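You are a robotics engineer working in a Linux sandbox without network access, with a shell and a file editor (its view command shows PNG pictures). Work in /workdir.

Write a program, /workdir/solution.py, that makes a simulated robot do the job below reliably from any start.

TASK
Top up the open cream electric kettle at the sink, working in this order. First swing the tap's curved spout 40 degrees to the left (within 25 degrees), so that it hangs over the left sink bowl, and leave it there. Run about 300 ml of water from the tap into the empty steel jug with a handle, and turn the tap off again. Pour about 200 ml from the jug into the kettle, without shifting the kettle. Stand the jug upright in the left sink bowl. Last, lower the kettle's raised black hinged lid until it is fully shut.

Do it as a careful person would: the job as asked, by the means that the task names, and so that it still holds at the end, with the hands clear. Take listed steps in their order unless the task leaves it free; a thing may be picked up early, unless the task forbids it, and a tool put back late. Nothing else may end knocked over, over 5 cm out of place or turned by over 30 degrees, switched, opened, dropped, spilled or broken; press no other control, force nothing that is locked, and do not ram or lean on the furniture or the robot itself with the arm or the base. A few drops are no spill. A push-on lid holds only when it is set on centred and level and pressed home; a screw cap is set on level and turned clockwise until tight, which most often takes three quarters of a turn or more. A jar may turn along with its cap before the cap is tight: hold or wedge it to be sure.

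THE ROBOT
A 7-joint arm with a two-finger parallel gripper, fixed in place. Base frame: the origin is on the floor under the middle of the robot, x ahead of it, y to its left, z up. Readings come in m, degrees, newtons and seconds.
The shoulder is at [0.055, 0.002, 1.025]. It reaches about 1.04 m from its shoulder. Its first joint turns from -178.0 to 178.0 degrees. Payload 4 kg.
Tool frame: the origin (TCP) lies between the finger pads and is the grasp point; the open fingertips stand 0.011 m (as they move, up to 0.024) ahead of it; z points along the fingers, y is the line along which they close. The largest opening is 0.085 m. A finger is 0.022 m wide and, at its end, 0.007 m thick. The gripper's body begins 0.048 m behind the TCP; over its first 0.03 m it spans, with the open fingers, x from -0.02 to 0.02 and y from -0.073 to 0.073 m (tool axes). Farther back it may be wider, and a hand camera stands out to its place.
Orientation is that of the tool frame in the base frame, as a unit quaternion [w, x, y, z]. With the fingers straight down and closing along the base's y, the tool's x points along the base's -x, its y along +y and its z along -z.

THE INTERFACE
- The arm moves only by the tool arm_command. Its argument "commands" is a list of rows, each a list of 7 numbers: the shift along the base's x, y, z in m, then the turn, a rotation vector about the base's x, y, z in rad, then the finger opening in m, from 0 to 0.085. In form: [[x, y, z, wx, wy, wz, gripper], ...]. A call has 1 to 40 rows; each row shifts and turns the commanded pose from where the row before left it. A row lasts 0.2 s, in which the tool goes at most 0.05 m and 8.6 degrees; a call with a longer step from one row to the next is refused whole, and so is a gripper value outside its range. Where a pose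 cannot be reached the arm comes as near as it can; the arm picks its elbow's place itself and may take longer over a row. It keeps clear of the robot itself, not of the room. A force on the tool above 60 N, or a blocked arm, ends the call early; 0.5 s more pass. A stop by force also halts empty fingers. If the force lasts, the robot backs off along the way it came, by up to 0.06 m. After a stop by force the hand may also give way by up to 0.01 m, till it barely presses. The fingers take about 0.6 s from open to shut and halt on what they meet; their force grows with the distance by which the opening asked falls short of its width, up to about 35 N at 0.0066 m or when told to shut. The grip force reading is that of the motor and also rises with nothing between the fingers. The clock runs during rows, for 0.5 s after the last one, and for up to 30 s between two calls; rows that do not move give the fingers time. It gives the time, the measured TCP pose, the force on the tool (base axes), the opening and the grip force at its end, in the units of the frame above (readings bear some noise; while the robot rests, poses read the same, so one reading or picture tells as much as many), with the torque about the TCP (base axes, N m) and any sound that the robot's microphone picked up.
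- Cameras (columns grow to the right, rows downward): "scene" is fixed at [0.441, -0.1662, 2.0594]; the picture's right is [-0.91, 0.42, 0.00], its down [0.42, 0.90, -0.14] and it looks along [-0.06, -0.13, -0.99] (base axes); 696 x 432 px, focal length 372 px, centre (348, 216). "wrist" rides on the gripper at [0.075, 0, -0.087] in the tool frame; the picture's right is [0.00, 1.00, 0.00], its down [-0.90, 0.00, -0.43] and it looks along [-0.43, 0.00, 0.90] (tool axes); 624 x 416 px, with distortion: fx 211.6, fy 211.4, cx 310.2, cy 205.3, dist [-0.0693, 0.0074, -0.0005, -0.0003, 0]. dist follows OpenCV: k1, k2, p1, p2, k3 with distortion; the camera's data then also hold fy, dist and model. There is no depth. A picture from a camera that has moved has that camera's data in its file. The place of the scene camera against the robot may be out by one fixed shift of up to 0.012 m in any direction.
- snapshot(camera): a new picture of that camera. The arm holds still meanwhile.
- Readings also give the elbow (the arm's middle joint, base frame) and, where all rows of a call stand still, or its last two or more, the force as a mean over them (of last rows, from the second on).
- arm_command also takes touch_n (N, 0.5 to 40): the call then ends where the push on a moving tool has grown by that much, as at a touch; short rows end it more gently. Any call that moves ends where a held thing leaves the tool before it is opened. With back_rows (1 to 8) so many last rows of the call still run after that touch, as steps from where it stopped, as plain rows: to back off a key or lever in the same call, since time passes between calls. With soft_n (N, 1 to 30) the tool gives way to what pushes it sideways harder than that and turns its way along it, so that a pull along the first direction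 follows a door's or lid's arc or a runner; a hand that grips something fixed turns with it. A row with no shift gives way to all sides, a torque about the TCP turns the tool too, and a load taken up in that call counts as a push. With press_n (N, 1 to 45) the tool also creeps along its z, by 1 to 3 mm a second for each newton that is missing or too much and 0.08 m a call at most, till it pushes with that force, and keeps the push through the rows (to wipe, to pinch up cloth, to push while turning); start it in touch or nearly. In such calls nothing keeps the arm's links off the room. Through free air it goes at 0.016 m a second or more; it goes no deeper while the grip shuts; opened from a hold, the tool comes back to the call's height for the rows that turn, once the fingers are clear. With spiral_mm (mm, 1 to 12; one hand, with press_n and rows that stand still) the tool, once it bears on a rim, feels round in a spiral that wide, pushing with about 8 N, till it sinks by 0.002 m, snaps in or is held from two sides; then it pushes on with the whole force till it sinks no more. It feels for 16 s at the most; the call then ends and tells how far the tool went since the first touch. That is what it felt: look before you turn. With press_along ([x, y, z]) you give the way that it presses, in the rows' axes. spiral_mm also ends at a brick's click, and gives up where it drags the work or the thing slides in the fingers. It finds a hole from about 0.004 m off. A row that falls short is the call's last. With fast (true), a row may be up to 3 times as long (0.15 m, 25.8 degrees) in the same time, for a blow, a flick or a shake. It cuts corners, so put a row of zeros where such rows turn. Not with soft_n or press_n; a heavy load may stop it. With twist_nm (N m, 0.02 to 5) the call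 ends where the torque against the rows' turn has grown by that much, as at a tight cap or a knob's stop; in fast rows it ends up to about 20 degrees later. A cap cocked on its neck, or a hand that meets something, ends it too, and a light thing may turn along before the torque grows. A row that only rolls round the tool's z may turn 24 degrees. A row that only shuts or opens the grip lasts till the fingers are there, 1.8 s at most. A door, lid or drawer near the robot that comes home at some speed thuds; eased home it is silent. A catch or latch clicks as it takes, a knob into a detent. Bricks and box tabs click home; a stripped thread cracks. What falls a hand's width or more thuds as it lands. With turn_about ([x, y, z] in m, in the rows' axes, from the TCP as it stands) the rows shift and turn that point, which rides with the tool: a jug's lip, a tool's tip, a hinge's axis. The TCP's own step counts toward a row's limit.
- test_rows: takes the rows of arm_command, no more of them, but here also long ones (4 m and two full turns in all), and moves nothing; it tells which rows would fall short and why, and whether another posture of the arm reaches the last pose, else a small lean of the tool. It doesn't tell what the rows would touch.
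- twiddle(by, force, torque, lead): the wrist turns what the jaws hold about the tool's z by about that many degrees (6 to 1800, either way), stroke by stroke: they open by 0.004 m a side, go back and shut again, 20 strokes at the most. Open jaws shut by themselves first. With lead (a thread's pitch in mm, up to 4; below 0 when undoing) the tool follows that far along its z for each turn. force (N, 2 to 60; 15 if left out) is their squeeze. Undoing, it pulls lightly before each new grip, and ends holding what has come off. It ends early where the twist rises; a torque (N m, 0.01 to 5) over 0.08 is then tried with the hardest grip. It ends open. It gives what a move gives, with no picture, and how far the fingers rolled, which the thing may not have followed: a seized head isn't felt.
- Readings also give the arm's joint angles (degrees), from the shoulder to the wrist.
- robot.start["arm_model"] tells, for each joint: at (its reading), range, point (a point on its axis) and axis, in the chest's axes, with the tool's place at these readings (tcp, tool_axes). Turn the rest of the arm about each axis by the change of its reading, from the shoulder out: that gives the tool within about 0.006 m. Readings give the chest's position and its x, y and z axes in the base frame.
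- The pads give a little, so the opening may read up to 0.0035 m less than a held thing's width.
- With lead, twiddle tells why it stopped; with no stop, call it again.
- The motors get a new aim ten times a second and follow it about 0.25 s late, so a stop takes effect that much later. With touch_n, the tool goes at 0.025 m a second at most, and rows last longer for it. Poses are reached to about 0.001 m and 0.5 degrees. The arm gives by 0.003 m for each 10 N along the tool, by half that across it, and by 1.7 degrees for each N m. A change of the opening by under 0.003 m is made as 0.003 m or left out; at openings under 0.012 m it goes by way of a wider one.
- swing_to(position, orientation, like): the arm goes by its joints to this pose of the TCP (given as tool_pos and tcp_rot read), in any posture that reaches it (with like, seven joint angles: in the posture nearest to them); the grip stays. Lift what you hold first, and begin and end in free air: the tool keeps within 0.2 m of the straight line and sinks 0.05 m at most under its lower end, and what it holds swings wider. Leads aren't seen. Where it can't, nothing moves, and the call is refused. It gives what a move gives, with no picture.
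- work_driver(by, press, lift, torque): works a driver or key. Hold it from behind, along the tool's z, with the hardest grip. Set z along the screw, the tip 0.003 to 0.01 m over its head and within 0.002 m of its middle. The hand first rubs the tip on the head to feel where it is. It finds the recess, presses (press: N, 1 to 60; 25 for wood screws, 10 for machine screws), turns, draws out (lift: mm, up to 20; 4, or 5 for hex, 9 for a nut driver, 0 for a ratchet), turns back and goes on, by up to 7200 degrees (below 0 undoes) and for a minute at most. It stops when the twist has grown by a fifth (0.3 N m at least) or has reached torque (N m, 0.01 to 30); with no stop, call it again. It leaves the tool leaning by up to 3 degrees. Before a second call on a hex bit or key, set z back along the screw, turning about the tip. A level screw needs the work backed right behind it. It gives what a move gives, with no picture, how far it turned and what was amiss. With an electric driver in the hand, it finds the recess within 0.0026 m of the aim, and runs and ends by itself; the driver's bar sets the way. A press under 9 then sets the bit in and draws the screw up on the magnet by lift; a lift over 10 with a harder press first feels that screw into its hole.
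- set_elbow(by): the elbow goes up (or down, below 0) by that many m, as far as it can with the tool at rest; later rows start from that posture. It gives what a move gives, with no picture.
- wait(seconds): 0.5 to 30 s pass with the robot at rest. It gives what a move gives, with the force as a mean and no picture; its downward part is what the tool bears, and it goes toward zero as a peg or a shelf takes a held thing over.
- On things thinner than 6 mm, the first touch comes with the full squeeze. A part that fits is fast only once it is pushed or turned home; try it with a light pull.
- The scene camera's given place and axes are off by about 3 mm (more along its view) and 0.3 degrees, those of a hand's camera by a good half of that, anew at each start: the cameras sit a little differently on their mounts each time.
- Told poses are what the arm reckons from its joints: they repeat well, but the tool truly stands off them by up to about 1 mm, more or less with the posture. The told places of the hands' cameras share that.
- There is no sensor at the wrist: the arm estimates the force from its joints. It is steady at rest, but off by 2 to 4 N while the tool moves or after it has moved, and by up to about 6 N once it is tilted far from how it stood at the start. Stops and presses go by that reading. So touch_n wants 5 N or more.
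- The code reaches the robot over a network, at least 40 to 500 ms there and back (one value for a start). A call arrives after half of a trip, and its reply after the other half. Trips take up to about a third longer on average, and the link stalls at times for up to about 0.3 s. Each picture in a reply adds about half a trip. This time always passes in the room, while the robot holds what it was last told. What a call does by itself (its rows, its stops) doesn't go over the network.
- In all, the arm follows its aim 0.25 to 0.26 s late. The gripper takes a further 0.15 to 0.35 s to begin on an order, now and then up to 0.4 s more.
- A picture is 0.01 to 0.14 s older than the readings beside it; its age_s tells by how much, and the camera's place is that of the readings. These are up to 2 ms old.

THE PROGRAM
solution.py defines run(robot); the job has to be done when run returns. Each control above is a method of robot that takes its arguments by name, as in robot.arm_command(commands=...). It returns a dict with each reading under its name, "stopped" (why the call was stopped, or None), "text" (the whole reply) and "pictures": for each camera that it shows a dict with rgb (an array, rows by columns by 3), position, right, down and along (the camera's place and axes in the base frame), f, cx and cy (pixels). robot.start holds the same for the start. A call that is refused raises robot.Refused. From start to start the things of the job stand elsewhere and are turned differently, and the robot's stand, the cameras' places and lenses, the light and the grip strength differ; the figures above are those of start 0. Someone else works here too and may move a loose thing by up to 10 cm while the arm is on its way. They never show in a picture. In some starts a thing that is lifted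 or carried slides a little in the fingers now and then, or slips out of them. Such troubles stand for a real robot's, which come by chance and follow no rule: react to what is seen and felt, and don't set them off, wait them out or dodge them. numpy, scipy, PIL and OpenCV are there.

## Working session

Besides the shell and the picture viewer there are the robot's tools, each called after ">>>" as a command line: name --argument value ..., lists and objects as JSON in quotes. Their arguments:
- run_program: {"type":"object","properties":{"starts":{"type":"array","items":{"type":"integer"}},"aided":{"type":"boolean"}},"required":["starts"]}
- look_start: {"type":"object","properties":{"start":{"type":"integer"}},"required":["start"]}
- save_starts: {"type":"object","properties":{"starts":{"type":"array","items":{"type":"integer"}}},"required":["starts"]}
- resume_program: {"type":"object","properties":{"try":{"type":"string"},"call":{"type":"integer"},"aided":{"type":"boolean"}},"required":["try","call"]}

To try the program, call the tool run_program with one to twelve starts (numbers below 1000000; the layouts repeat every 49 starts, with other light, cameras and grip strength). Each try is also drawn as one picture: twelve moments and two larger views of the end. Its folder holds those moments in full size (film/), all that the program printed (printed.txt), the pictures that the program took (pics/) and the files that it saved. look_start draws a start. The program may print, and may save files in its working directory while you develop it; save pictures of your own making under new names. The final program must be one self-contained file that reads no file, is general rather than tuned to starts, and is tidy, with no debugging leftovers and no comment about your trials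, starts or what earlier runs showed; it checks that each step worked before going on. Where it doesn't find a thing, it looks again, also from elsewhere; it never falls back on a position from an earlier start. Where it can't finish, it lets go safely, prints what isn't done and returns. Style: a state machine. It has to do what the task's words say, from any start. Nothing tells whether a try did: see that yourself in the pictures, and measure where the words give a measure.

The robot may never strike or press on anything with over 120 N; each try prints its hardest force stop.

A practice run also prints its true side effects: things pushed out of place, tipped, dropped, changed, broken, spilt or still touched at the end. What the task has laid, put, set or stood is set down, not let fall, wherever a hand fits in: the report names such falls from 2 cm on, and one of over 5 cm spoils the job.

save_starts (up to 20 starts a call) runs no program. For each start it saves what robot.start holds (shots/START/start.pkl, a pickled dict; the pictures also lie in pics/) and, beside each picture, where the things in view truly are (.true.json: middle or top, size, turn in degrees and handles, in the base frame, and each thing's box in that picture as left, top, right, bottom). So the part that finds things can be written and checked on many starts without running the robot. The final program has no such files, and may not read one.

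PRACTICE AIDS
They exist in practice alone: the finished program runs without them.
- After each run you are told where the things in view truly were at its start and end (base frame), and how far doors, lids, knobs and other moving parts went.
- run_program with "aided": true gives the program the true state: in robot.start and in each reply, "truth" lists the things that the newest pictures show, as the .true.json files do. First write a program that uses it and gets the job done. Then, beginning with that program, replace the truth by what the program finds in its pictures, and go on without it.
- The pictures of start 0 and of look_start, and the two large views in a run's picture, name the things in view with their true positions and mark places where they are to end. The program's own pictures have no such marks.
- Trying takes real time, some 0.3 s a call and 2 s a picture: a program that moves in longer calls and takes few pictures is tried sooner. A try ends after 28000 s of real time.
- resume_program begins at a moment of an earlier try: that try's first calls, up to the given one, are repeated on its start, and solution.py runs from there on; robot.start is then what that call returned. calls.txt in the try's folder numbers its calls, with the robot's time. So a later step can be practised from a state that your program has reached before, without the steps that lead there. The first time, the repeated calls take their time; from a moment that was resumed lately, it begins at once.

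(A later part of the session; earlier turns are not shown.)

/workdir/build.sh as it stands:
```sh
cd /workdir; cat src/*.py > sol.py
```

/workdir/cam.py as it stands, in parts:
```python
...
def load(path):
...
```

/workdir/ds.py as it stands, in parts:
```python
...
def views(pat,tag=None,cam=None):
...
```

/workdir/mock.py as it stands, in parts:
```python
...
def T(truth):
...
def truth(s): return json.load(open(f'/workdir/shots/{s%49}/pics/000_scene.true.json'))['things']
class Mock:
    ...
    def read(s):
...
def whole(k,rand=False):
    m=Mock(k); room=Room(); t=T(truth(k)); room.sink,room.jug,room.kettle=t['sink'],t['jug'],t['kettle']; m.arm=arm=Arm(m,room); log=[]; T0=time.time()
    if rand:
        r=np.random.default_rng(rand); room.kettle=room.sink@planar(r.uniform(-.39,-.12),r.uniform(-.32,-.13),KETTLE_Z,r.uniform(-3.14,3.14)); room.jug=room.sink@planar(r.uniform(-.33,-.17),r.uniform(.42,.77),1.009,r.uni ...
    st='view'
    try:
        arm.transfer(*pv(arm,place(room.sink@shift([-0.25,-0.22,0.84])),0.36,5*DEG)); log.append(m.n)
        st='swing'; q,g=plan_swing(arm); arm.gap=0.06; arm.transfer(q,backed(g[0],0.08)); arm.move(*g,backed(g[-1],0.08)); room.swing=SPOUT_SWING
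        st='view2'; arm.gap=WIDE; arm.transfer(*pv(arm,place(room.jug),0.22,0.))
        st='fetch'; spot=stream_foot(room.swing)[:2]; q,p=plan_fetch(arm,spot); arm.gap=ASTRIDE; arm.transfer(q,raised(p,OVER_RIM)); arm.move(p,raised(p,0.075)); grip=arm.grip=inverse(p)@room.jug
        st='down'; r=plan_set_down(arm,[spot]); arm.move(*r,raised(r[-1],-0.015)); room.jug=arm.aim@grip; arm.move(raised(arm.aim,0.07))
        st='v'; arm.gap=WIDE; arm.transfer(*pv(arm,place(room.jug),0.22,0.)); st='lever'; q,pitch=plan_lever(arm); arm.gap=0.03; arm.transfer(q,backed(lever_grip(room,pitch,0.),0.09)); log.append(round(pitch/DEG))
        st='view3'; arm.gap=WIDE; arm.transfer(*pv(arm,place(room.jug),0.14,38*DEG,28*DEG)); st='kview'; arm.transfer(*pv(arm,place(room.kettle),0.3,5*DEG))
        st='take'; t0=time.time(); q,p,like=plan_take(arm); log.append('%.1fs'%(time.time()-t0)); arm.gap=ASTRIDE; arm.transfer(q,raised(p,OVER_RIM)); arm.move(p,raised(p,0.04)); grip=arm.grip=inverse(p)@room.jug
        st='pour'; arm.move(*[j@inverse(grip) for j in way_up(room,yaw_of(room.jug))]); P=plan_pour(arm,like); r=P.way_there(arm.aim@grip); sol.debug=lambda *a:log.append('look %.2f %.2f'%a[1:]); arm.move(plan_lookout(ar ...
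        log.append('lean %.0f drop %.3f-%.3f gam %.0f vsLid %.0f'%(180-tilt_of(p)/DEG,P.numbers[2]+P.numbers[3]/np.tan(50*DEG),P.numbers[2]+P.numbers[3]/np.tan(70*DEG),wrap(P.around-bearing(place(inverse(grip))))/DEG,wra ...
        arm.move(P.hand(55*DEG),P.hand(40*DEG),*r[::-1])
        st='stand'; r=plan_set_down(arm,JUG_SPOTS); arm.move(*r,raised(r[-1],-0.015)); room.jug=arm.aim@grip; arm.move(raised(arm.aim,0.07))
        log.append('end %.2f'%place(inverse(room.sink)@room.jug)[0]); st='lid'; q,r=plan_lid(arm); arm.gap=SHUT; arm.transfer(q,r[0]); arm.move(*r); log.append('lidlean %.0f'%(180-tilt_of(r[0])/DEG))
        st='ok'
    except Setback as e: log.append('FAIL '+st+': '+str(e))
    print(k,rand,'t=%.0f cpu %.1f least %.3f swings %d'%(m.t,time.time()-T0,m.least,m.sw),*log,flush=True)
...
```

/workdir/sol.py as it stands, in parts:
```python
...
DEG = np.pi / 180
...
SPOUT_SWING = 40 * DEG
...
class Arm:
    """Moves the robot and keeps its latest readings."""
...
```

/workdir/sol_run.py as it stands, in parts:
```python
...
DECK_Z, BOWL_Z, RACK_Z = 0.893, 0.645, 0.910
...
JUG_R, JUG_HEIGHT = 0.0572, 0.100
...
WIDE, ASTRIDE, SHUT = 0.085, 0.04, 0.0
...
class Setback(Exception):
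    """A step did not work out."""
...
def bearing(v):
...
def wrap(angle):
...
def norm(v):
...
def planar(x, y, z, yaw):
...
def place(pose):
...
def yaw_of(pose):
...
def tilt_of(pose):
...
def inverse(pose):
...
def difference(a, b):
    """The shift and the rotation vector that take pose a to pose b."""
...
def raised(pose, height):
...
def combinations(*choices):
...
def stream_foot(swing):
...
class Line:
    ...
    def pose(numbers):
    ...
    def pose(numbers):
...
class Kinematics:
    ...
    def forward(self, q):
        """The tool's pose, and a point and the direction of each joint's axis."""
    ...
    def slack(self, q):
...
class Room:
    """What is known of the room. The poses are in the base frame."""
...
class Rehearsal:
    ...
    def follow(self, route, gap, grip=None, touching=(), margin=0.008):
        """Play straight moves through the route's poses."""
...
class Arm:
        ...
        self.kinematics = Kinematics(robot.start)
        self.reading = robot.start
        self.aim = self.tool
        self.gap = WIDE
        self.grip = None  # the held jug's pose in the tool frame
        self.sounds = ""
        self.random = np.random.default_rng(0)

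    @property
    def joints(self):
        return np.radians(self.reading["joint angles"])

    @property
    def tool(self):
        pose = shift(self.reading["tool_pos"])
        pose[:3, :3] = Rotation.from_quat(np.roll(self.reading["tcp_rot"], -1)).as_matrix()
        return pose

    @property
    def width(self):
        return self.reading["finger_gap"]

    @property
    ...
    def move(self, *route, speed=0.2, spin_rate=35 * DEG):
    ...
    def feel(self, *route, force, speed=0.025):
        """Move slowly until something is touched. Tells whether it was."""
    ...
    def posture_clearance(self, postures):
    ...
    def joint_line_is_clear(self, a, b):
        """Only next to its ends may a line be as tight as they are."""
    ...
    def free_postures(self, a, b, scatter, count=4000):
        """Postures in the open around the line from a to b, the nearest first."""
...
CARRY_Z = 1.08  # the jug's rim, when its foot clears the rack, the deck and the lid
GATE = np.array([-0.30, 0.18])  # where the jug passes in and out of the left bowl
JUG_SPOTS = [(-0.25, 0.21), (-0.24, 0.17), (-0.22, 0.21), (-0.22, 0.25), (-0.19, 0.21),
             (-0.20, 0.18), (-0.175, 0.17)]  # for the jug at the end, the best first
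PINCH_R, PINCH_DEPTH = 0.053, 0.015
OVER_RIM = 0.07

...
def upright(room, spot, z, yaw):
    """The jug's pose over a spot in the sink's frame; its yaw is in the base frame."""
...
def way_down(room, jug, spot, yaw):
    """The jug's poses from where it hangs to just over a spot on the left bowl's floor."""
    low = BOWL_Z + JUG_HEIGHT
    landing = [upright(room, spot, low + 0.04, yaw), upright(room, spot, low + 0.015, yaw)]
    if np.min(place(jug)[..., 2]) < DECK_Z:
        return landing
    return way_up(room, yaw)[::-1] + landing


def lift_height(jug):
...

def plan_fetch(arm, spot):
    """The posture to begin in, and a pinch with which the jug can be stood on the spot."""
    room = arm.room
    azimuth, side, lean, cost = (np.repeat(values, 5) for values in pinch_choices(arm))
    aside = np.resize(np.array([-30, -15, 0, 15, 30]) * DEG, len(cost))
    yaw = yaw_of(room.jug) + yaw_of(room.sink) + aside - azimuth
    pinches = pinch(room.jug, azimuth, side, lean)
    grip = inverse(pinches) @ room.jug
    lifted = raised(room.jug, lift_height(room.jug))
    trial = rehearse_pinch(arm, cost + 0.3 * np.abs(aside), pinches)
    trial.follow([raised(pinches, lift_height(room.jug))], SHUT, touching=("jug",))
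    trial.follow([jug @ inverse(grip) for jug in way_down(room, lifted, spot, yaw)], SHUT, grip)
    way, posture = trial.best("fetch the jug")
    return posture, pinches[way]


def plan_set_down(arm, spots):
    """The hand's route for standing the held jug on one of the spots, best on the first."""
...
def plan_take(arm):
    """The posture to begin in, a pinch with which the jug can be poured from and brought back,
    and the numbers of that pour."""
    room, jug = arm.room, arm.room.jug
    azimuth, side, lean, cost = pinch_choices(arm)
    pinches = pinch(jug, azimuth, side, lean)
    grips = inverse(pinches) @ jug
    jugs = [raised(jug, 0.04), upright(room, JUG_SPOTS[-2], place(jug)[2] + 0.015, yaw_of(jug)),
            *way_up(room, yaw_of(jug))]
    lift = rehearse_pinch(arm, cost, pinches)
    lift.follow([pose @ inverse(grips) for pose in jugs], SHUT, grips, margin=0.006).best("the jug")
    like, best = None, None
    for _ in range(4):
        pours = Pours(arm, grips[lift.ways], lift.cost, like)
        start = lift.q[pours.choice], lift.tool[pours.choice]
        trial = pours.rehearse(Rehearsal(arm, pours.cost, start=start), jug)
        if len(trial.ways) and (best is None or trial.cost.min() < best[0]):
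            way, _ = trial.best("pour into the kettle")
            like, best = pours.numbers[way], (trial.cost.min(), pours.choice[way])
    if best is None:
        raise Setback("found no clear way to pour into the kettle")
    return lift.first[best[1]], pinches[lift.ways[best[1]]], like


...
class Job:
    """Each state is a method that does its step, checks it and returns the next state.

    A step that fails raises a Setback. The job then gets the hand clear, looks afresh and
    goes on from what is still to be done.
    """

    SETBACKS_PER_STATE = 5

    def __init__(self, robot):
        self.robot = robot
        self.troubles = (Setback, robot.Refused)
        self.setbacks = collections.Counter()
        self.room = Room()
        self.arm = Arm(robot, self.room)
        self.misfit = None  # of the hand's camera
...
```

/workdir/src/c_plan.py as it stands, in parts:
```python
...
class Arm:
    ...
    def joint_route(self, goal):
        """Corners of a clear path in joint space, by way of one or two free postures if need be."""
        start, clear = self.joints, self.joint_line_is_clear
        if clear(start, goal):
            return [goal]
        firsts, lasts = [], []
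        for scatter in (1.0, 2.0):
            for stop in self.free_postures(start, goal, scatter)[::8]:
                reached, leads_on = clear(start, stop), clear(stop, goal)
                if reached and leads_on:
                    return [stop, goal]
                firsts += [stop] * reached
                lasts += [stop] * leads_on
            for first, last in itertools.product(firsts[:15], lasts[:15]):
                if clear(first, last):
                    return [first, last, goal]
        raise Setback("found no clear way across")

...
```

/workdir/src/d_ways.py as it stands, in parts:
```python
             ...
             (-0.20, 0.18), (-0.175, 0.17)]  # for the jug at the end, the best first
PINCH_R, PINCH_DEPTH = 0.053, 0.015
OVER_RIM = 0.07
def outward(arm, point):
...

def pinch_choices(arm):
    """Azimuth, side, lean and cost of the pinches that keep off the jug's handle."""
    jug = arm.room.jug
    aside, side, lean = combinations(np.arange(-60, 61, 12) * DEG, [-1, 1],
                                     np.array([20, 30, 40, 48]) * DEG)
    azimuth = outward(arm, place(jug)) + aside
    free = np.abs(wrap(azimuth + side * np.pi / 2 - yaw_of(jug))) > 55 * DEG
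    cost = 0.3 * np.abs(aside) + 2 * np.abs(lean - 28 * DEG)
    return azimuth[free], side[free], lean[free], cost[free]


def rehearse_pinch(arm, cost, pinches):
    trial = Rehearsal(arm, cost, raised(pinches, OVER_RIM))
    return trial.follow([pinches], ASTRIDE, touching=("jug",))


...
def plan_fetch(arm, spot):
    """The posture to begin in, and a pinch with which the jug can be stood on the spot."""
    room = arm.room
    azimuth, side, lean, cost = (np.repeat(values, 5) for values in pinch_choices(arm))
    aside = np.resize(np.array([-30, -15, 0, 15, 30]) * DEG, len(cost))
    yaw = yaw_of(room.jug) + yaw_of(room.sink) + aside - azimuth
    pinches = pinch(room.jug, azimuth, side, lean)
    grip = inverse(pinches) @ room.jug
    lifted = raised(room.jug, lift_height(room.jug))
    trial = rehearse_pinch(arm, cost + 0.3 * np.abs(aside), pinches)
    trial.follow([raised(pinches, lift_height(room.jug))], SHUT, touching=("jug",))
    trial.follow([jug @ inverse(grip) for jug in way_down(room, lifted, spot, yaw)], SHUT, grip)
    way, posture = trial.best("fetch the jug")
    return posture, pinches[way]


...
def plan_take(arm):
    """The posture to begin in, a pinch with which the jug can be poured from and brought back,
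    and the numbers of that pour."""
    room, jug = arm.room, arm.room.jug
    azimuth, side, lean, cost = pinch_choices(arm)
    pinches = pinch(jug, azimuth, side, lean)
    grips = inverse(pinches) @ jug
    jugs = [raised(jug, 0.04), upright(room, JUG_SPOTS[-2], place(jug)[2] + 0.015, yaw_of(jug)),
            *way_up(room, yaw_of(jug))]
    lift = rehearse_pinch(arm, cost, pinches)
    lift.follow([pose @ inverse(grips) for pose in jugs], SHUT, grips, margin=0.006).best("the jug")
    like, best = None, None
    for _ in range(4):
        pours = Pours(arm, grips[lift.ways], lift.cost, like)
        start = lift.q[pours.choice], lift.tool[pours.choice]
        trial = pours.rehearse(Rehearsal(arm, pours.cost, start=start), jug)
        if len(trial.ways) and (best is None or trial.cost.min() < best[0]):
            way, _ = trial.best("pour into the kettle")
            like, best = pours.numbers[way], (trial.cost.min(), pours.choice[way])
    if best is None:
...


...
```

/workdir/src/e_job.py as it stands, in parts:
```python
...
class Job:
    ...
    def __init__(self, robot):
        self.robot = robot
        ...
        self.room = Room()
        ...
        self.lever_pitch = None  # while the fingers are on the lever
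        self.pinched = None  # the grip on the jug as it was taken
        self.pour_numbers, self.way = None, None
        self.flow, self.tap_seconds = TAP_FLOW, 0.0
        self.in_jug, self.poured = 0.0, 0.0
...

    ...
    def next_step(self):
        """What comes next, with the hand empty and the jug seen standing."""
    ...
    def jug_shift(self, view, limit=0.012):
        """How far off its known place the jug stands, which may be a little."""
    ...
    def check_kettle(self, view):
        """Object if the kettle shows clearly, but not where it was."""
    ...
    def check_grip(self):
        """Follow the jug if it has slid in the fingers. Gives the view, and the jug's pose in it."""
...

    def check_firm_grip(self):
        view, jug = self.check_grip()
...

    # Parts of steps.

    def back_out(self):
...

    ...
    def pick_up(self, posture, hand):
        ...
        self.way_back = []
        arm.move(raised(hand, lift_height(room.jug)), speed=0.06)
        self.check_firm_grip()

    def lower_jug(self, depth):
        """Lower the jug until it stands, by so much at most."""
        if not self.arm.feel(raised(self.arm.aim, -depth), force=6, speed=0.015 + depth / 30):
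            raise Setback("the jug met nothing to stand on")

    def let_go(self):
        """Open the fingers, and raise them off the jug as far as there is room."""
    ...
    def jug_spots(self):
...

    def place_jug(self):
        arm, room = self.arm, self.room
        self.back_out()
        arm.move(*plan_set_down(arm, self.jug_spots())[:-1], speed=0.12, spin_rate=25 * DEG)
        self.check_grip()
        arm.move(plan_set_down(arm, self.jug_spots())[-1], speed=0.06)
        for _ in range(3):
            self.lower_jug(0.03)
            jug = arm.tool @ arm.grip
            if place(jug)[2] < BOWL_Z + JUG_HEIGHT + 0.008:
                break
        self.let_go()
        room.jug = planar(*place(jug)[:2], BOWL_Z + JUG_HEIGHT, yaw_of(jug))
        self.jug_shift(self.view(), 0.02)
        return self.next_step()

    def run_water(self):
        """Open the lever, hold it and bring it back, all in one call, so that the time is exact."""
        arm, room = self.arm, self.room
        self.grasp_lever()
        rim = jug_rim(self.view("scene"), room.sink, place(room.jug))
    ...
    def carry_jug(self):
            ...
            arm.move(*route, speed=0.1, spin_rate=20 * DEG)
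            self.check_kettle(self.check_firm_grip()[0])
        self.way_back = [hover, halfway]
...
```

```bash
cd /workdir && export OMP_NUM_THREADS=1 OPENBLAS_NUM_THREADS=1
python3 - <<'E'
from ds import *
import json,mock
for r in ('015_start200','015_start201','019_start202','019_start203','019_start204'):
    o=[]
    for d in views(r,tag='check_grip'):
        J=d['tool']@d['grip']; lean=180-tilt_of(d['tool'])/DEG
        if 'pick_up' in d['tag']: o.append('%s lean %.0f handle %.0f'%(d['tag'][:5],lean,bearing(place(inverse(d['grip'])))/DEG))
        if d['tag'].startswith('pour.check'): o.append('gam %.0f'%(wrap(bearing(-J[2,:3])-bearing(place(inverse(d['grip']))))/DEG))
    print(r,o)
D=[]
for k in range(60):
    t=T(json.load(open(f'shots/{k}/pics/000_scene.true.json'))['things']); D.append(norm((place(t['jug'])-[0.055,0,0])[:2]))
print(np.sort(D).round(2))
E
```

```text
015_start200 ['fetch lean 30 handle 171', 'take_ lean 30 handle 174', 'gam -109', 'gam -109', 'gam -109', 'gam -109']
015_start201 ['fetch lean 30 handle 145', 'take_ lean 20 handle -80', 'gam -163', 'gam -162', 'gam -162', 'gam -162']
019_start202 ['fetch lean 30 handle 138', 'take_ lean 20 handle -63', 'gam -133']
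019_start203 ['fetch lean 30 handle 143', 'take_ lean 30 handle 126', 'gam 171']
019_start204 ['fetch lean 30 handle -64', 'take_ lean 30 handle 76', 'take_ lean 30 handle 106']
[0.55 0.55 0.56 0.59 0.6  0.61 0.61 0.61 0.63 0.63 0.64 0.64 0.64 0.64 0.65 0.65 0.66 0.66 0.67 0.67 0.67 0.67 0.67 0.67 0.68 0.68 0.68 0.68 0.69 0.69 0.69 0.69 0.7  0.7  0.7  0.71 0.72 0.72 0.73
 0.73 0.74 0.74 0.74 0.74 0.75 0.75 0.75 0.76 0.76 0.77 0.78 0.78 0.78 0.78 0.78 0.79 0.79 0.82 0.83 0.84]
```

```bash
cd /workdir && export OMP_NUM_THREADS=1 OPENBLAS_NUM_THREADS=1 && python3 - <<'E'
p='src/d_ways.py'; s=open(p).read()
a=s.index("def pinch_choices("); b=s.index("def rehearse_pinch(")
s=s[:a]+'''def pinch_choices(arm, leans):
    """Azimuth, side, lean and cost of the pinches that keep off the jug's handle.

    The more the fingers lean, the less of the curved wall they bear on, and the worse they hold.
    """
    jug = arm.room.jug
    aside, side, lean = combinations(np.arange(-84, 85, 12) * DEG, [-1, 1], np.array(leans) * DEG)
    azimuth = outward(arm, place(jug)) + aside
    from_handle = np.abs(wrap(azimuth + side * np.pi / 2 - yaw_of(jug)))
    cost = 0.3 * np.abs(aside) + 0.3 * from_handle + (lean / (10 * DEG)) ** 2
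    return [values[from_handle > 55 * DEG] for values in (azimuth, side, lean, cost)]


'''+s[b:]
s=s.replace("for values in pinch_choices(arm))","for values in pinch_choices(arm, LEANS_EMPTY))")
s=s.replace("azimuth, side, lean, cost = pinch_choices(arm)","azimuth, side, lean, cost = pinch_choices(arm, LEANS_FULL)")
s=s.replace("PINCH_R, PINCH_DEPTH = 0.053, 0.015","PINCH_R, PINCH_DEPTH = 0.053, 0.021\nLEANS_FULL, LEANS_EMPTY = (8, 15, 17, 20), (15, 18, 22, 26, 30, 36, 44)")
open(p,'w').write(s)
p='mock.py'; s=open(p).read()
s=s.replace("q,p=plan_fetch(arm,spot);","q,p=plan_fetch(arm,spot); log.append('D %.2f flean %.0f'%(norm((place(room.jug)-arm.kinematics.shoulder)[:2]),180-tilt_of(p)/DEG));")
open(p,'w').write(s)
E
sh build.sh; (python3 mock.py "range(0,49,2)" > v/a.txt &  python3 mock.py "range(1,49,2)" > v/b.txt; wait); cat v/a.txt v/b.txt | cut -c1-200
```

```text
0 False t=97 cpu 22.1 least 0.025 swings 15 2 D 0.66 flean 15 25 4.2s look 0.00 0.08 lean 20 drop 0.064-0.036 gam -177 vsLid -59 [-99.  68.   6.  43. -70. 104.  31.] end -0.25 lidlean 28
2 False t=103 cpu 20.7 least 0.025 swings 17 3 D 0.68 flean 15 25 2.9s look 0.00 0.08 lean 17 drop 0.106-0.087 gam 153 vsLid -15 [-103.   73.  -37.   40.  -48.   74.   45.] end -0.25 lidlean 14
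4 False t=101 cpu 26.5 least 0.025 swings 17 3 D 0.63 flean 15 25 7.4s look 0.00 0.07 lean 17 drop 0.073-0.047 gam -104 vsLid 45 [-101.   60.   -2.   51.  -52.   88.  -49.] end -0.24 lidlean 4
6 False t=97 cpu 21.4 least 0.025 swings 14 2 D 0.67 flean 15 25 6.2s look 0.00 0.08 lean 17 drop 0.080-0.061 gam -126 vsLid 35 [-103.   53.   -6.   63.  -57.   74.  -28.] end -0.24 lidlean 1
8 False t=103 cpu 22.2 least 0.026 swings 17 3 D 0.72 flean 18 25 5.6s look 0.00 0.06 lean 17 drop 0.090-0.045 gam -176 vsLid 45 [-108.   49.  -41.  110.    2.  -42.  111.] end -0.25 lidlean 7
10 False t=101 cpu 21.2 least 0.026 swings 16 2 D 0.78 flean 22 25 5.2s look 0.00 0.06 lean 17 drop 0.070-0.041 gam 177 vsLid -45 [-101.   64.  -25.   59.  -58.   66.   32.] end -0.25 lidlean 17
12 False t=47 cpu 20.0 least 0.025 swings 9 2 D 0.63 flean 15 25 FAIL view3: found no clear way across
14 False t=108 cpu 19.8 least 0.026 swings 19 2 D 0.76 flean 18 25 4.7s look 0.00 0.09 lean 17 drop 0.097-0.072 gam -162 vsLid 39 [-121.   59.  -59.   87.  -64.    3.   17.] end -0.24 lidlean 6
16 False t=99 cpu 23.2 least 0.026 swings 15 2 D 0.77 flean 22 25 9.1s look 0.00 0.06 lean 17 drop 0.075-0.041 gam -87 vsLid 50 [-107.   43.    1.   95.  -79.   51.  -57.] end -0.24 lidlean 2
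18 False t=95 cpu 17.2 least 0.014 swings 16 3 D 0.82 flean 36 25 5.0s look 0.00 0.07 lean 17 drop 0.103-0.076 gam -168 vsLid 38 [-107.   54.  -39.   78.  -63.   32.   17.] end -0.24 lidlean 5
20 False t=100 cpu 29.6 least 0.025 swings 18 3 D 0.61 flean 15 25 5.8s look 0.00 0.07 lean 15 drop 0.115-0.089 gam 154 vsLid 3 [-98.  46. -28. 101.  -1. -43. -39.] end -0.24 lidlean 4
22 False t=101 cpu 23.9 least 0.025 swings 16 2 D 0.67 flean 15 25 5.3s look 0.00 0.05 lean 17 drop 0.124-0.100 gam 131 vsLid 45 [-50.  53.  34.  97. -14. -45. -56.] end -0.24 lidlean 8
24 False t=96 cpu 24.8 least 0.025 swings 15 2 D 0.59 flean 15 25 5.9s look 0.00 0.06 lean 15 drop 0.091-0.072 gam -176 vsLid 33 [-130.   67.  -75.   98.  -31.  -16.    5.] end -0.24 lidlean 3
26 False t=99 cpu 23.9 least 0.025 swings 16 2 D 0.68 flean 15 25 6.1s look 0.00 0.08 lean 17 drop 0.127-0.108 gam 158 vsLid -69 [-128.   81.  -93.  107.  -44.  -19.   60.] end -0.25 lidlean 6
28 False t=95 cpu 23.1 least 0.025 swings 14 2 D 0.70 flean 15 25 6.5s look 0.08 0.13 lean 17 drop 0.081-0.041 gam -79 vsLid 51 [-40.  45.  29.  99.  50.  48.  43.] end -0.25 lidlean 5
30 False t=106 cpu 25.4 least 0.025 swings 16 2 D 0.62 flean 15 25 5.5s look 0.00 0.06 lean 17 drop 0.095-0.076 gam 152 vsLid -14 [-109.   70.  -26.   45.  -57.   81.   51.] end -0.25 lidlean 17
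32 False t=101 cpu 21.2 least 0.025 swings 16 3 D 0.73 flean 15 15 5.0s look 0.00 0.09 lean 15 drop 0.124-0.095 gam 145 vsLid 40 [-115.   54.  -45.   99.    4.  -41.  -19.] end -0.24 lidlean 3
34 False t=104 cpu 29.1 least 0.025 swings 15 2 D 0.61 flean 15 25 6.5s look 0.00 0.07 lean 15 drop 0.117-0.087 gam 159 vsLid 50 [  21.   71.   86.  117.   21.   -5. -159.] end -0.24 lidlean 0
36 False t=99 cpu 19.0 least 0.025 swings 13 1 D 0.67 flean 15 25 5.3s look 0.00 0.07 lean 17 drop 0.117-0.091 gam 154 vsLid 43 [-24.  42.   8. 105.  -5. -46. -62.] end -0.24 lidlean 1
38 False t=102 cpu 25.2 least 0.026 swings 16 2 D 0.74 flean 18 25 6.5s look 0.00 0.08 lean 17 drop 0.111-0.088 gam 158 vsLid 50 [-141.   70.  -79.  118.   -7.  -37.    9.] end -0.24 lidlean 4
40 False t=98 cpu 20.5 least 0.026 swings 14 2 D 0.75 flean 18 25 5.0s look 0.00 0.06 lean 17 drop 0.068-0.042 gam -169 vsLid 41 [-37.  52.  38.  99.  64.  54. -62.] end -0.25 lidlean 0
42 False t=105 cpu 24.4 least 0.025 swings 16 2 D 0.72 flean 15 25 6.8s look 0.33 0.03 lean 17 drop 0.116-0.081 gam -111 vsLid 45 [-56.  33.  21. 104.  65.  47.  83.] end -0.25 lidlean 7
44 False t=98 cpu 15.9 least 0.025 swings 14 2 D 0.74 flean 15 25 2.9s look 0.00 0.09 lean 20 drop 0.129-0.107 gam -156 vsLid 19 [-47.  68.  40.  48.  47.  75. -43.] end -0.25 lidlean 19
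46 False t=106 cpu 23.3 least 0.025 swings 20 2 D 0.69 flean 15 25 4.5s look 0.00 0.09 lean 20 drop 0.155-0.124 gam -179 vsLid -23 [-92.  60. -10.  47. -63.  90.  22.] end -0.25 lidlean 15
48 False t=100 cpu 23.8 least 0.026 swings 16 2 D 0.78 flean 22 25 7.8s look 0.00 0.09 lean 17 drop 0.079-0.060 gam -120 vsLid 27 [-96.  53.  -8.  64. -55.  71. -36.] end -0.24 lidlean 6
1 False t=96 cpu 25.3 least 0.025 swings 14 2 D 0.65 flean 15 25 5.3s look 0.00 0.07 lean 17 drop 0.102-0.079 gam 179 vsLid 50 [-131.   70.  -75.   90.  -74.   -4.   58.] end -0.24 lidlean 1
3 False t=97 cpu 20.0 least 0.026 swings 14 2 D 0.79 flean 22 25 7.2s look 0.00 0.06 lean 17 drop 0.092-0.046 gam -179 vsLid 43 [-85.  36.  -1. 125.  -5. -54.  85.] end -0.25 lidlean 6
5 False t=101 cpu 23.6 least 0.025 swings 15 2 D 0.54 flean 15 25 4.7s look 0.00 0.11 lean 17 drop 0.069-0.042 gam -177 vsLid 45 [-30.  58.  54.  96.  60.  31. -46.] end -0.25 lidlean 4
7 False t=96 cpu 18.7 least 0.026 swings 15 2 D 0.70 flean 18 25 4.1s look 0.00 0.09 lean 17 drop 0.069-0.038 gam -177 vsLid 56 [-49.  69.  18.  43.  50. 100. -33.] end -0.25 lidlean 28
9 False t=96 cpu 26.1 least 0.025 swings 16 2 D 0.67 flean 15 25 6.4s look 0.00 0.07 lean 17 drop 0.111-0.083 gam -177 vsLid 24 [-75.  34.   9. 112.  -7. -37. -88.] end -0.24 lidlean 7
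11 False t=99 cpu 18.1 least 0.026 swings 14 2 D 0.77 flean 22 15 5.2s look 0.00 0.08 lean 17 drop 0.142-0.122 gam -100 vsLid 10 [ -48.   66.   41.   70.   62.   63. -115.] end -0.25 lidlean 11
13 False t=98 cpu 22.0 least 0.025 swings 15 2 D 0.74 flean 15 25 5.7s look 0.00 0.07 lean 17 drop 0.118-0.098 gam 141 vsLid 43 [-40.  53.  49. 105. -13. -42. -77.] end -0.24 lidlean 5
15 False t=98 cpu 17.9 least 0.027 swings 16 2 D 0.83 flean 30 25 4.5s look 0.00 0.07 lean 20 drop 0.073-0.042 gam 165 vsLid 50 [-48.  62.  19.  55.  42. 100. -23.] end -0.25 lidlean 6
17 False t=99 cpu 24.1 least 0.025 swings 14 2 D 0.71 flean 15 25 5.6s look 0.00 0.07 lean 17 drop 0.077-0.058 gam -141 vsLid 42 [-114.   54.  -18.   67.  -57.   55.  -17.] end -0.24 lidlean 0
19 False t=96 cpu 23.0 least 0.025 swings 14 2 D 0.59 flean 15 25 5.7s look 0.00 0.08 lean 17 drop 0.126-0.098 gam -136 vsLid 54 [-43.  53.  29.  90.  62.  77. -91.] end -0.25 lidlean 6
21 False t=93 cpu 26.6 least 0.025 swings 14 2 D 0.64 flean 15 25 7.3s look 0.00 0.06 lean 17 drop 0.076-0.042 gam -174 vsLid -45 [ -24.   50.   54.  113.   -8.  -30. -126.] end -0.24 lidlean 4
23 False t=101 cpu 20.4 least 0.026 swings 16 2 D 0.75 flean 18 25 4.2s look 0.00 0.08 lean 17 drop 0.086-0.045 gam -129 vsLid 46 [-74.  56.  14.  95.   0. -56.  25.] end -0.25 lidlean 10
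25 False t=95 cpu 27.2 least 0.025 swings 15 3 D 0.61 flean 15 25 7.2s look 0.00 0.06 lean 15 drop 0.133-0.114 gam -130 vsLid -74 [-108.   37.   -8.   87.  -67.   60.  -20.] end -0.24 lidlean 3
27 False t=98 cpu 20.5 least 0.025 swings 14 2 D 0.69 flean 15 25 4.6s look 0.00 0.11 lean 17 drop 0.122-0.103 gam -113 vsLid 47 [ -37.   70.   54.   74.   68.   37. -111.] end -0.25 lidlean 19
29 False t=97 cpu 23.6 least 0.025 swings 16 2 D 0.67 flean 15 25 4.3s look 0.00 0.09 lean 17 drop 0.124-0.099 gam -178 vsLid -31 [-95.  66.  -9.  37. -61.  97.  19.] end -0.25 lidlean 15
31 False t=99 cpu 27.4 least 0.025 swings 16 2 D 0.56 flean 15 25 5.4s look 0.00 0.06 lean 17 drop 0.097-0.068 gam -149 vsLid -44 [-98.  54.   9.  63. -55. 108.  18.] end -0.25 lidlean 0
33 False t=102 cpu 27.3 least 0.025 swings 17 3 D 0.67 flean 15 25 7.7s look 0.00 0.06 lean 17 drop 0.089-0.059 gam -138 vsLid -51 [-120.   42.  -38.  101.  -89.   20.    8.] end -0.24 lidlean 6
35 False t=107 cpu 19.7 least 0.027 swings 18 2 D 0.81 flean 30 25 4.8s look 0.00 0.07 lean 17 drop 0.132-0.095 gam 169 vsLid 52 [-102.   40.  -29.  109.   -4.  -41.  -54.] end -0.24 lidlean 3
37 False t=95 cpu 19.8 least 0.025 swings 14 2 D 0.68 flean 15 25 4.1s look 0.00 0.08 lean 15 drop 0.072-0.043 gam 152 vsLid -46 [-118.   66.  -30.   64.  -52.   77.   62.] end -0.25 lidlean 12
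39 False t=100 cpu 23.6 least 0.025 swings 16 3 D 0.74 flean 15 25 6.9s look 0.00 0.06 lean 15 drop 0.105-0.074 gam -166 vsLid 32 [ -52.   34.   31.  116.   -9.  -33. -111.] end -0.24 lidlean 2
41 False t=99 cpu 26.7 least 0.025 swings 16 2 D 0.63 flean 15 25 6.9s look 0.00 0.07 lean 17 drop 0.136-0.117 gam -148 vsLid -76 [-101.   37.    5.   87.  -66.   84.   10.] end -0.24 lidlean 9
43 False t=94 cpu 21.1 least 0.025 swings 16 2 D 0.73 flean 15 25 5.5s look 0.00 0.09 lean 17 drop 0.064-0.041 gam 167 vsLid -36 [-121.   66.  -65.  109.    1.  -37.  -15.] end -0.24 lidlean 3
45 False t=117 cpu 26.8 least 0.025 swings 21 3 D 0.74 flean 15 25 5.2s look 0.00 0.06 lean 17 drop 0.099-0.072 gam 170 vsLid -41 [-101.   62.  -37.   66.  -56.   52.   38.] end -0.25 lidlean 15
47 False t=95 cpu 19.4 least 0.026 swings 15 3 D 0.78 flean 22 25 5.4s look 0.00 0.07 lean 17 drop 0.095-0.076 gam -178 vsLid 42 [-118.   62.  -61.   86.  -59.   12.   34.] end -0.24 lidlean 2
```

```bash
cd /workdir && export OMP_NUM_THREADS=1 OPENBLAS_NUM_THREADS=1 && cat > t10.py <<'E'
from mock import *
orig=Arm.joint_route
def jr(s,goal):
    t=time.time()
    try: r=orig(s,goal)
    except Setback: print('FAIL',(s.joints/DEG).round(),(goal/DEG).round(),s.posture_clearance(s.joints),s.posture_clearance(goal),place(inverse(s.room.sink)@s.tool),place(inverse(s.room.sink)@s.kinematics.forward(goal)[0])); raise
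    print(len(r),'%.1fs'%(time.time()-t),(s.joints/DEG).round(),(goal/DEG).round()); return r
Arm.joint_route=jr
for k in eval(sys.argv[1]): whole(k)
E
python3 t10.py "[12,45]"
```

```text
2 0.5s [121. -40.  62.  93.  36. 106. 125.] [-81.  15.  -0.  85.   0.  57.  -1.]
2 0.4s [-81.  15.  -0.  85.   0.  57.  -1.] [-65.  -2.  -0.  79. -11.  59.  15.]
1 0.0s [-22.  22.  -5.  49.  44.  91. -64.] [ 1. 25.  0. 62.  0. 75. -0.]
1 0.0s [ 1. 25.  0. 62.  0. 75. -0.] [ 7. 35.  0. 57.  1. 73. -6.]
1 0.0s [-10.  15.  24.  90.   4.  64. -39.] [-49.   3.  -2. 101.  -2.  51.   6.]
2 0.7s [ -4.   1.  18. 111.  12.  45. -27.] [-90.  47.  -1.  74. -78.  72.  74.]
FAIL [-90.  47.  -0.  71. -77.  74.  71.] [ 37.  33.  91.  98. -33.  48.   1.] 0.05 0.05 [-0.09  -0.103  1.067] [-0.216  0.269  1.085]
12 False t=47 cpu 19.6 least 0.025 swings 9 2 D 0.63 flean 15 25 FAIL view3: found no clear way across
1 0.0s [-104.  -22.  -76.   85.  -22.  100. -155.] [-73.  23.  -0.  73.  -0.  61.   1.]
2 0.4s [-73.  23.  -0.  73.  -0.  61.   1.] [-52.   7.   0.  74.  -1.  54.   1.]
1 0.0s [-16.  45.  17.  12.  28. 101. -53.] [-9. 45. -0. 27.  0. 91.  0.]
1 0.0s [-9. 45. -0. 27.  0. 91.  0.] [-8. 53. -0. 22. -6. 91. 22.]
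1 0.0s [-11.  15.  26.  78.   2.  76. -35.] [-27.  18.   4.  88.   3.  49.  -9.]
2 0.3s [-40.  19.  -2.  82.   1.  53.   0.] [-79.  46.  -2.  72. -81.  62.  70.]
2 0.8s [-80.  54.   1.  55. -77.  67.  60.] [ -70.   19.  -60.   91. -152.  -46.  161.]
2 3.8s [ -74.   31.  -65.   92. -136.  -42.  153.] [-69.  35.  -0.  58.  -0.  64.   1.]
2 1.4s [-67.  43.   0.  43.  -0.  71.   0.] [-18.  31.   1.  63.  12.  74. -45.]
2 1.3s [-39.  29. -12.  68.   0.  67.  19.] [-82.  54.  -1.  18.  -3.  94. -68.]
45 False t=117 cpu 26.3 least 0.025 swings 21 3 D 0.74 flean 15 25 5.3s look 0.00 0.06 lean 17 drop 0.099-0.072 gam 170 vsLid -41 [-101.   62.  -37.   66.  -56.   52.   38.] end -0.25 lidlean 15
```

```bash
cd /workdir && export OMP_NUM_THREADS=1 OPENBLAS_NUM_THREADS=1 && cat > t11.py <<'E'
from mock import *
m=Mock(12); room=Room(); t=T(truth(12)); room.sink,room.kettle=t['sink'],t['kettle']; room.swing=SPOUT_SWING; m.arm=arm=Arm(m,room)
room.jug=room.sink@planar(*stream_foot(SPOUT_SWING)[:2],.745,0.)
a=np.radians([-90,47,0,71,-77,74,71.]); b=np.radians([37,33,91,98,-33,48,1.])
for sc in (1,2,3):
    st=arm.free_postures(a,b,sc)[::8]; print(sc,len(st),sum(arm.joint_line_is_clear(a,s) for s in st),sum(arm.joint_line_is_clear(s,b) for s in st))
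def near(q,n=400):
    s=q+arm.random.normal(0,0.3,(n,7)); s=s[(arm.posture_clearance(s)>0.04)&(arm.kinematics.slack(s)>5*DEG)]; return [x for x in s if arm.joint_line_is_clear(q,x)]
t0=time.time(); A,B=near(a),near(b); print(len(A),len(B),time.time()-t0)
h=lambda q:place(arm.kinematics.forward(q)[0])[2]
A.sort(key=h); B.sort(key=h); print([round(h(x),2) for x in A[-5:]],[round(h(x),2) for x in B[-5:]]); print([arm.joint_line_is_clear(x,y) for x in A[-4:] for y in B[-4:]])
q=np.linspace(a,b,12); print(arm.posture_clearance(q)); print(place(inverse(room.sink)@arm.kinematics.forward(q)[0]))
E
python3 t11.py
```

```text
1 248 129 79
2 273 117 95
3 240 89 87
138 170 1.913529396057129
[np.float64(1.62), np.float64(1.63), np.float64(1.65), np.float64(1.66), np.float64(1.71)] [np.float64(1.44), np.float64(1.47), np.float64(1.52), np.float64(1.56), np.float64(1.56)]
[True, True, True, True, True, True, True, True, True, True, True, True, True, True, True, True]
[ 0.05   0.029  0.009  0.004  0.007 -0.02  -0.043 -0.034 -0.023  0.002  0.02   0.047]
[[-0.089 -0.099  1.065]
 [-0.08  -0.034  1.016]
 [-0.083  0.022  0.978]
 [-0.093  0.067  0.952]
 [-0.106  0.104  0.939]
 [-0.119  0.134  0.937]
 [-0.133  0.16   0.946]
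 [-0.146  0.183  0.965]
 [-0.16   0.205  0.99 ]
 [-0.176  0.226  1.02 ]
 [-0.194  0.246  1.053]
 [-0.214  0.262  1.086]]
```

```bash
cd /workdir && export OMP_NUM_THREADS=1 OPENBLAS_NUM_THREADS=1 && python3 - <<'E'
p='src/c_plan.py'; s=open(p).read()
s=s.replace('''            for first, last in itertools.product(firsts[:15], lasts[:15]):
                if clear(first, last):
                    return [first, last, goal]
''','''            pairs = sorted(itertools.product(firsts, lasts), key=lambda pair: norm(pair[0] - pair[1]))
            for first, last in pairs[:100]:
                if clear(first, last):
                    return [first, last, goal]
''')
open(p,'w').write(s)
E
sh build.sh; python3 t10.py "[12]"
```

```text
2 0.6s [121. -40.  62.  93.  36. 106. 125.] [-81.  15.  -0.  85.   0.  57.  -1.]
2 0.4s [-81.  15.  -0.  85.   0.  57.  -1.] [-65.  -2.  -0.  79. -11.  59.  15.]
1 0.0s [-22.  22.  -5.  49.  44.  91. -64.] [ 1. 25.  0. 62.  0. 75. -0.]
1 0.0s [ 1. 25.  0. 62.  0. 75. -0.] [ 7. 35.  0. 57.  1. 73. -6.]
1 0.0s [-10.  15.  24.  90.   4.  64. -39.] [-49.   3.  -2. 101.  -2.  51.   6.]
2 0.8s [ -4.   1.  18. 111.  12.  45. -27.] [-90.  47.  -1.  74. -78.  72.  74.]
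3 3.3s [-90.  47.  -0.  71. -77.  74.  71.] [ 37.  33.  91.  98. -33.  48.   1.]
2 0.5s [ -12.    2.    2.  107. -148.  -48.  120.] [-81.  -0.   1. 111.  -1.  47.   3.]
2 1.4s [-81.   2.   1. 104.  -2.  51.   4.] [-28.  23.  -2.  74.  12.  70. -43.]
1 0.0s [-49.   5. -10. 100.   3.  58.  -7.] [-97.  27.   0.  70.  -1.  79. -69.]
12 False t=109 cpu 32.4 least 0.025 swings 17 2 D 0.63 flean 15 25 8.9s look 0.00 0.07 lean 17 drop 0.133-0.114 gam -135 vsLid -73 [-102.   25.   -1.  109.  -82.   53.   -4.] end -0.24 lidlean 4
```

```bash
cd /workdir && export OMP_NUM_THREADS=1 OPENBLAS_NUM_THREADS=1 && python3 - <<'E'
p='src/e_job.py'; s=open(p).read()
a=s.index("    def check_firm_grip(self):"); b=s.index("    # Parts of steps.")
s=s[:a]+'''    def slid(self, distance, angle):
        """Has the jug's wall slid or turned by more than this since it was pinched?"""
        step, rotvec = difference(inverse(self.pinched), inverse(self.arm.grip))
        return step[2] > distance or norm(rotvec) > angle

    def check_firm_grip(self):
        view, _ = self.check_grip()
        if self.slid(PINCH_DEPTH, 15 * DEG):
            raise Setback("the jug has slid too far in the fingers")
        return view

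'''+s[b:]
s=s.replace("self.check_kettle(self.check_firm_grip()[0])","self.check_kettle(self.check_firm_grip())")
s=s.replace('''        arm.move(raised(hand, lift_height(room.jug)), speed=0.06)
        self.check_firm_grip()

    def lower_jug(self, depth):
        """Lower the jug until it stands, by so much at most."""
        if not self.arm.feel(raised(self.arm.aim, -depth), force=6, speed=0.015 + depth / 30):
            raise Setback("the jug met nothing to stand on")
''','''        arm.move(raised(hand, TRIAL_LIFT), speed=0.05)
        self.check_grip()
        leeway = 1 + self.loose_pinches / 2
        if self.slid(0.008 * leeway, 7 * DEG * leeway):
            self.loose_pinches += 1
            self.lower_jug(0.07)
            self.let_go()
            raise Setback("the jug gives way in the fingers")

    def lower_jug(self, depth):
        """Lower the jug until it stands, by so much at most."""
        if not self.arm.feel(raised(self.arm.aim, -depth), force=6, speed=0.015 + depth / 40):
            raise Setback("the jug met nothing to stand on")
''')
s=s.replace('''        self.pinched = None  # the grip on the jug as it was taken
''','''        self.pinched = None  # the grip on the jug as it was taken
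        self.loose_pinches = 0
''')
a=s.index("    def place_jug(self):"); b=s.index("    def run_water(self):")
s=s[:a]+'''    def place_jug(self):
        arm, room = self.arm, self.room
        standing = BOWL_Z + JUG_HEIGHT
        self.back_out()
        if place(arm.aim @ arm.grip)[2] > standing + 0.012:
            arm.move(*plan_set_down(arm, self.jug_spots())[:-1], speed=0.12, spin_rate=25 * DEG)
            self.check_grip()
        if place(arm.aim @ arm.grip)[2] > standing + 0.012:
            arm.move(plan_set_down(arm, self.jug_spots())[-1], speed=0.06)
        for _ in range(3):
            self.lower_jug(0.07)
            jug = arm.tool @ arm.grip
            if place(jug)[2] < standing + 0.008:
                break
        self.let_go()
        room.jug = planar(*place(jug)[:2], standing, yaw_of(jug))
        self.jug_shift(self.view(), 0.02)
        return self.next_step()

'''+s[b:]
open(p,'w').write(s)
E
grep -n "lift_height" src/*.py
```

```text
src/d_ways.py:107:def lift_height(jug):
src/d_ways.py:119:    lifted = raised(room.jug, lift_height(room.jug))
src/d_ways.py:121:    trial.follow([raised(pinches, lift_height(room.jug))], SHUT, touching=("jug",))
```

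```bash
cd /workdir && export OMP_NUM_THREADS=1 OPENBLAS_NUM_THREADS=1 && python3 - <<'E'
p='src/d_ways.py'; s=open(p).read()
a=s.index("def lift_height("); b=s.index("def plan_fetch(")
s=s[:a]+'''def lifted(jug):
    """The jug upright and high enough to clear the rack, or in a bowl, the bowl's floor."""
    x, y, z = place(jug)
    return planar(x, y, CARRY_Z if z > DECK_Z else STANDING_Z + 0.04, yaw_of(jug))


'''+s[b:]
s=s.replace('''    lifted = raised(room.jug, lift_height(room.jug))
    trial = rehearse_pinch(arm, cost + 0.3 * np.abs(aside), pinches)
    trial.follow([raised(pinches, lift_height(room.jug))], SHUT, touching=("jug",))
    trial.follow([jug @ inverse(grip) for jug in way_down(room, lifted, spot, yaw)], SHUT, grip)
''','''    start = lifted(room.jug)
    trial = rehearse_pinch(arm, cost + 0.3 * np.abs(aside), pinches)
    trial.follow([start @ inverse(grip)], SHUT, touching=("jug",))
    trial.follow([jug @ inverse(grip) for jug in way_down(room, start, spot, yaw)], SHUT, grip)
''')
s=s.replace('''    low = BOWL_Z + JUG_HEIGHT
    landing = [upright(room, spot, low + 0.04, yaw), upright(room, spot, low + 0.015, yaw)]
''','''    landing = [upright(room, spot, STANDING_Z + height, yaw) for height in (0.04, 0.015)]
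''')
s=s.replace('''GATE = np''','''STANDING_Z = BOWL_Z + JUG_HEIGHT  # its rim, when it stands in a bowl
GATE = np''',1)
s=s.replace("OVER_RIM = 0.07","OVER_RIM, TRIAL_LIFT = 0.07, 0.03")
s=s.replace("jugs = [raised(jug, 0.04), upright(room, JUG_SPOTS[-2], place(jug)[2] + 0.015, yaw_of(jug)),","jugs = [lifted(jug), upright(room, JUG_SPOTS[-2], STANDING_Z + 0.015, yaw_of(jug)),")
s=s.replace("    cost = 0.3 * np.abs(aside) + 0.3 * from_handle + (lean / (10 * DEG)) ** 2\n","    cost = 0.3 * (np.abs(aside) + from_handle + arm.random.random(len(lean))) + (lean / (10 * DEG)) ** 2\n")
open(p,'w').write(s)
p='src/e_job.py'; s=open(p).read()
a=s.index("    def place_jug(self):"); b=s.index("    def run_water(self):")
s=s[:a]+'''    def place_jug(self):
        arm, room = self.arm, self.room
        self.back_out()
        if DECK_Z < place(arm.jug)[2] < CARRY_Z - 0.005:
            arm.move(lifted(arm.jug) @ inverse(arm.grip), speed=0.08)
        if place(arm.jug)[2] > STANDING_Z + 0.012:
            arm.move(*plan_set_down(arm, self.jug_spots())[:-1], speed=0.12, spin_rate=25 * DEG)
            self.check_grip()
        if place(arm.jug)[2] > STANDING_Z + 0.012:
            arm.move(plan_set_down(arm, self.jug_spots())[-1], speed=0.06)
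        for _ in range(3):
            self.lower_jug(0.07)
            if place(arm.jug)[2] < STANDING_Z + 0.008:
                break
        jug = arm.jug
        self.let_go()
        room.jug = planar(*place(jug)[:2], STANDING_Z, yaw_of(jug))
        self.jug_shift(self.view(), 0.02)
        return self.next_step()

'''+s[b:]
s=s.replace("arm.aim @ arm.grip","arm.jug")
s=s.replace("SETBACKS_PER_STATE = 5","SETBACKS_PER_STATE = 6")
open(p,'w').write(s)
p='src/d_ways.py'; s=open(p).read()
s=s.replace("arm.aim @ arm.grip","arm.jug")
open(p,'w').write(s)
p='src/c_plan.py'; s=open(p).read()
s=s.replace('''    @property
    def holding_jug(self):''','''    @property
    def jug(self):
        """The held jug's pose."""
        return self.aim @ self.grip

    @property
    def holding_jug(self):''')
open(p,'w').write(s)
E
sh build.sh; python3 mock.py "[15,18,35,(16,116)]"; cp sol.py sol_run.py; printf "import sys; sys.path.insert(0,'/workdir')\nfrom devrun import run\n" > solution.py
```

```text
15 False t=94 cpu 16.9 least 0.027 swings 15 2 D 0.83 flean 30 25 5.0s look 0.00 0.10 lean 20 drop 0.070-0.041 gam 169 vsLid 49 [-47.  62.  21.  56.  42. 100. -27.] end -0.25 lidlean 7
18 False t=100 cpu 17.4 least 0.027 swings 16 3 D 0.82 flean 30 25 4.5s look 0.00 0.07 lean 17 drop 0.113-0.091 gam -150 vsLid -36 [-89.  45. -15. 101.  10. -45.  61.] end -0.25 lidlean 8
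35 False t=95 cpu 17.4 least 0.027 swings 15 2 D 0.81 flean 30 25 5.5s look 0.00 0.08 lean 17 drop 0.121-0.095 gam -180 vsLid 55 [-113.   43.  -43.  106.   -8.  -34.  -51.] end -0.24 lidlean 2
16 116 t=16 cpu 4.2 least 0.030 swings 5 2 FAIL fetch: found no clear way to fetch the jug
```

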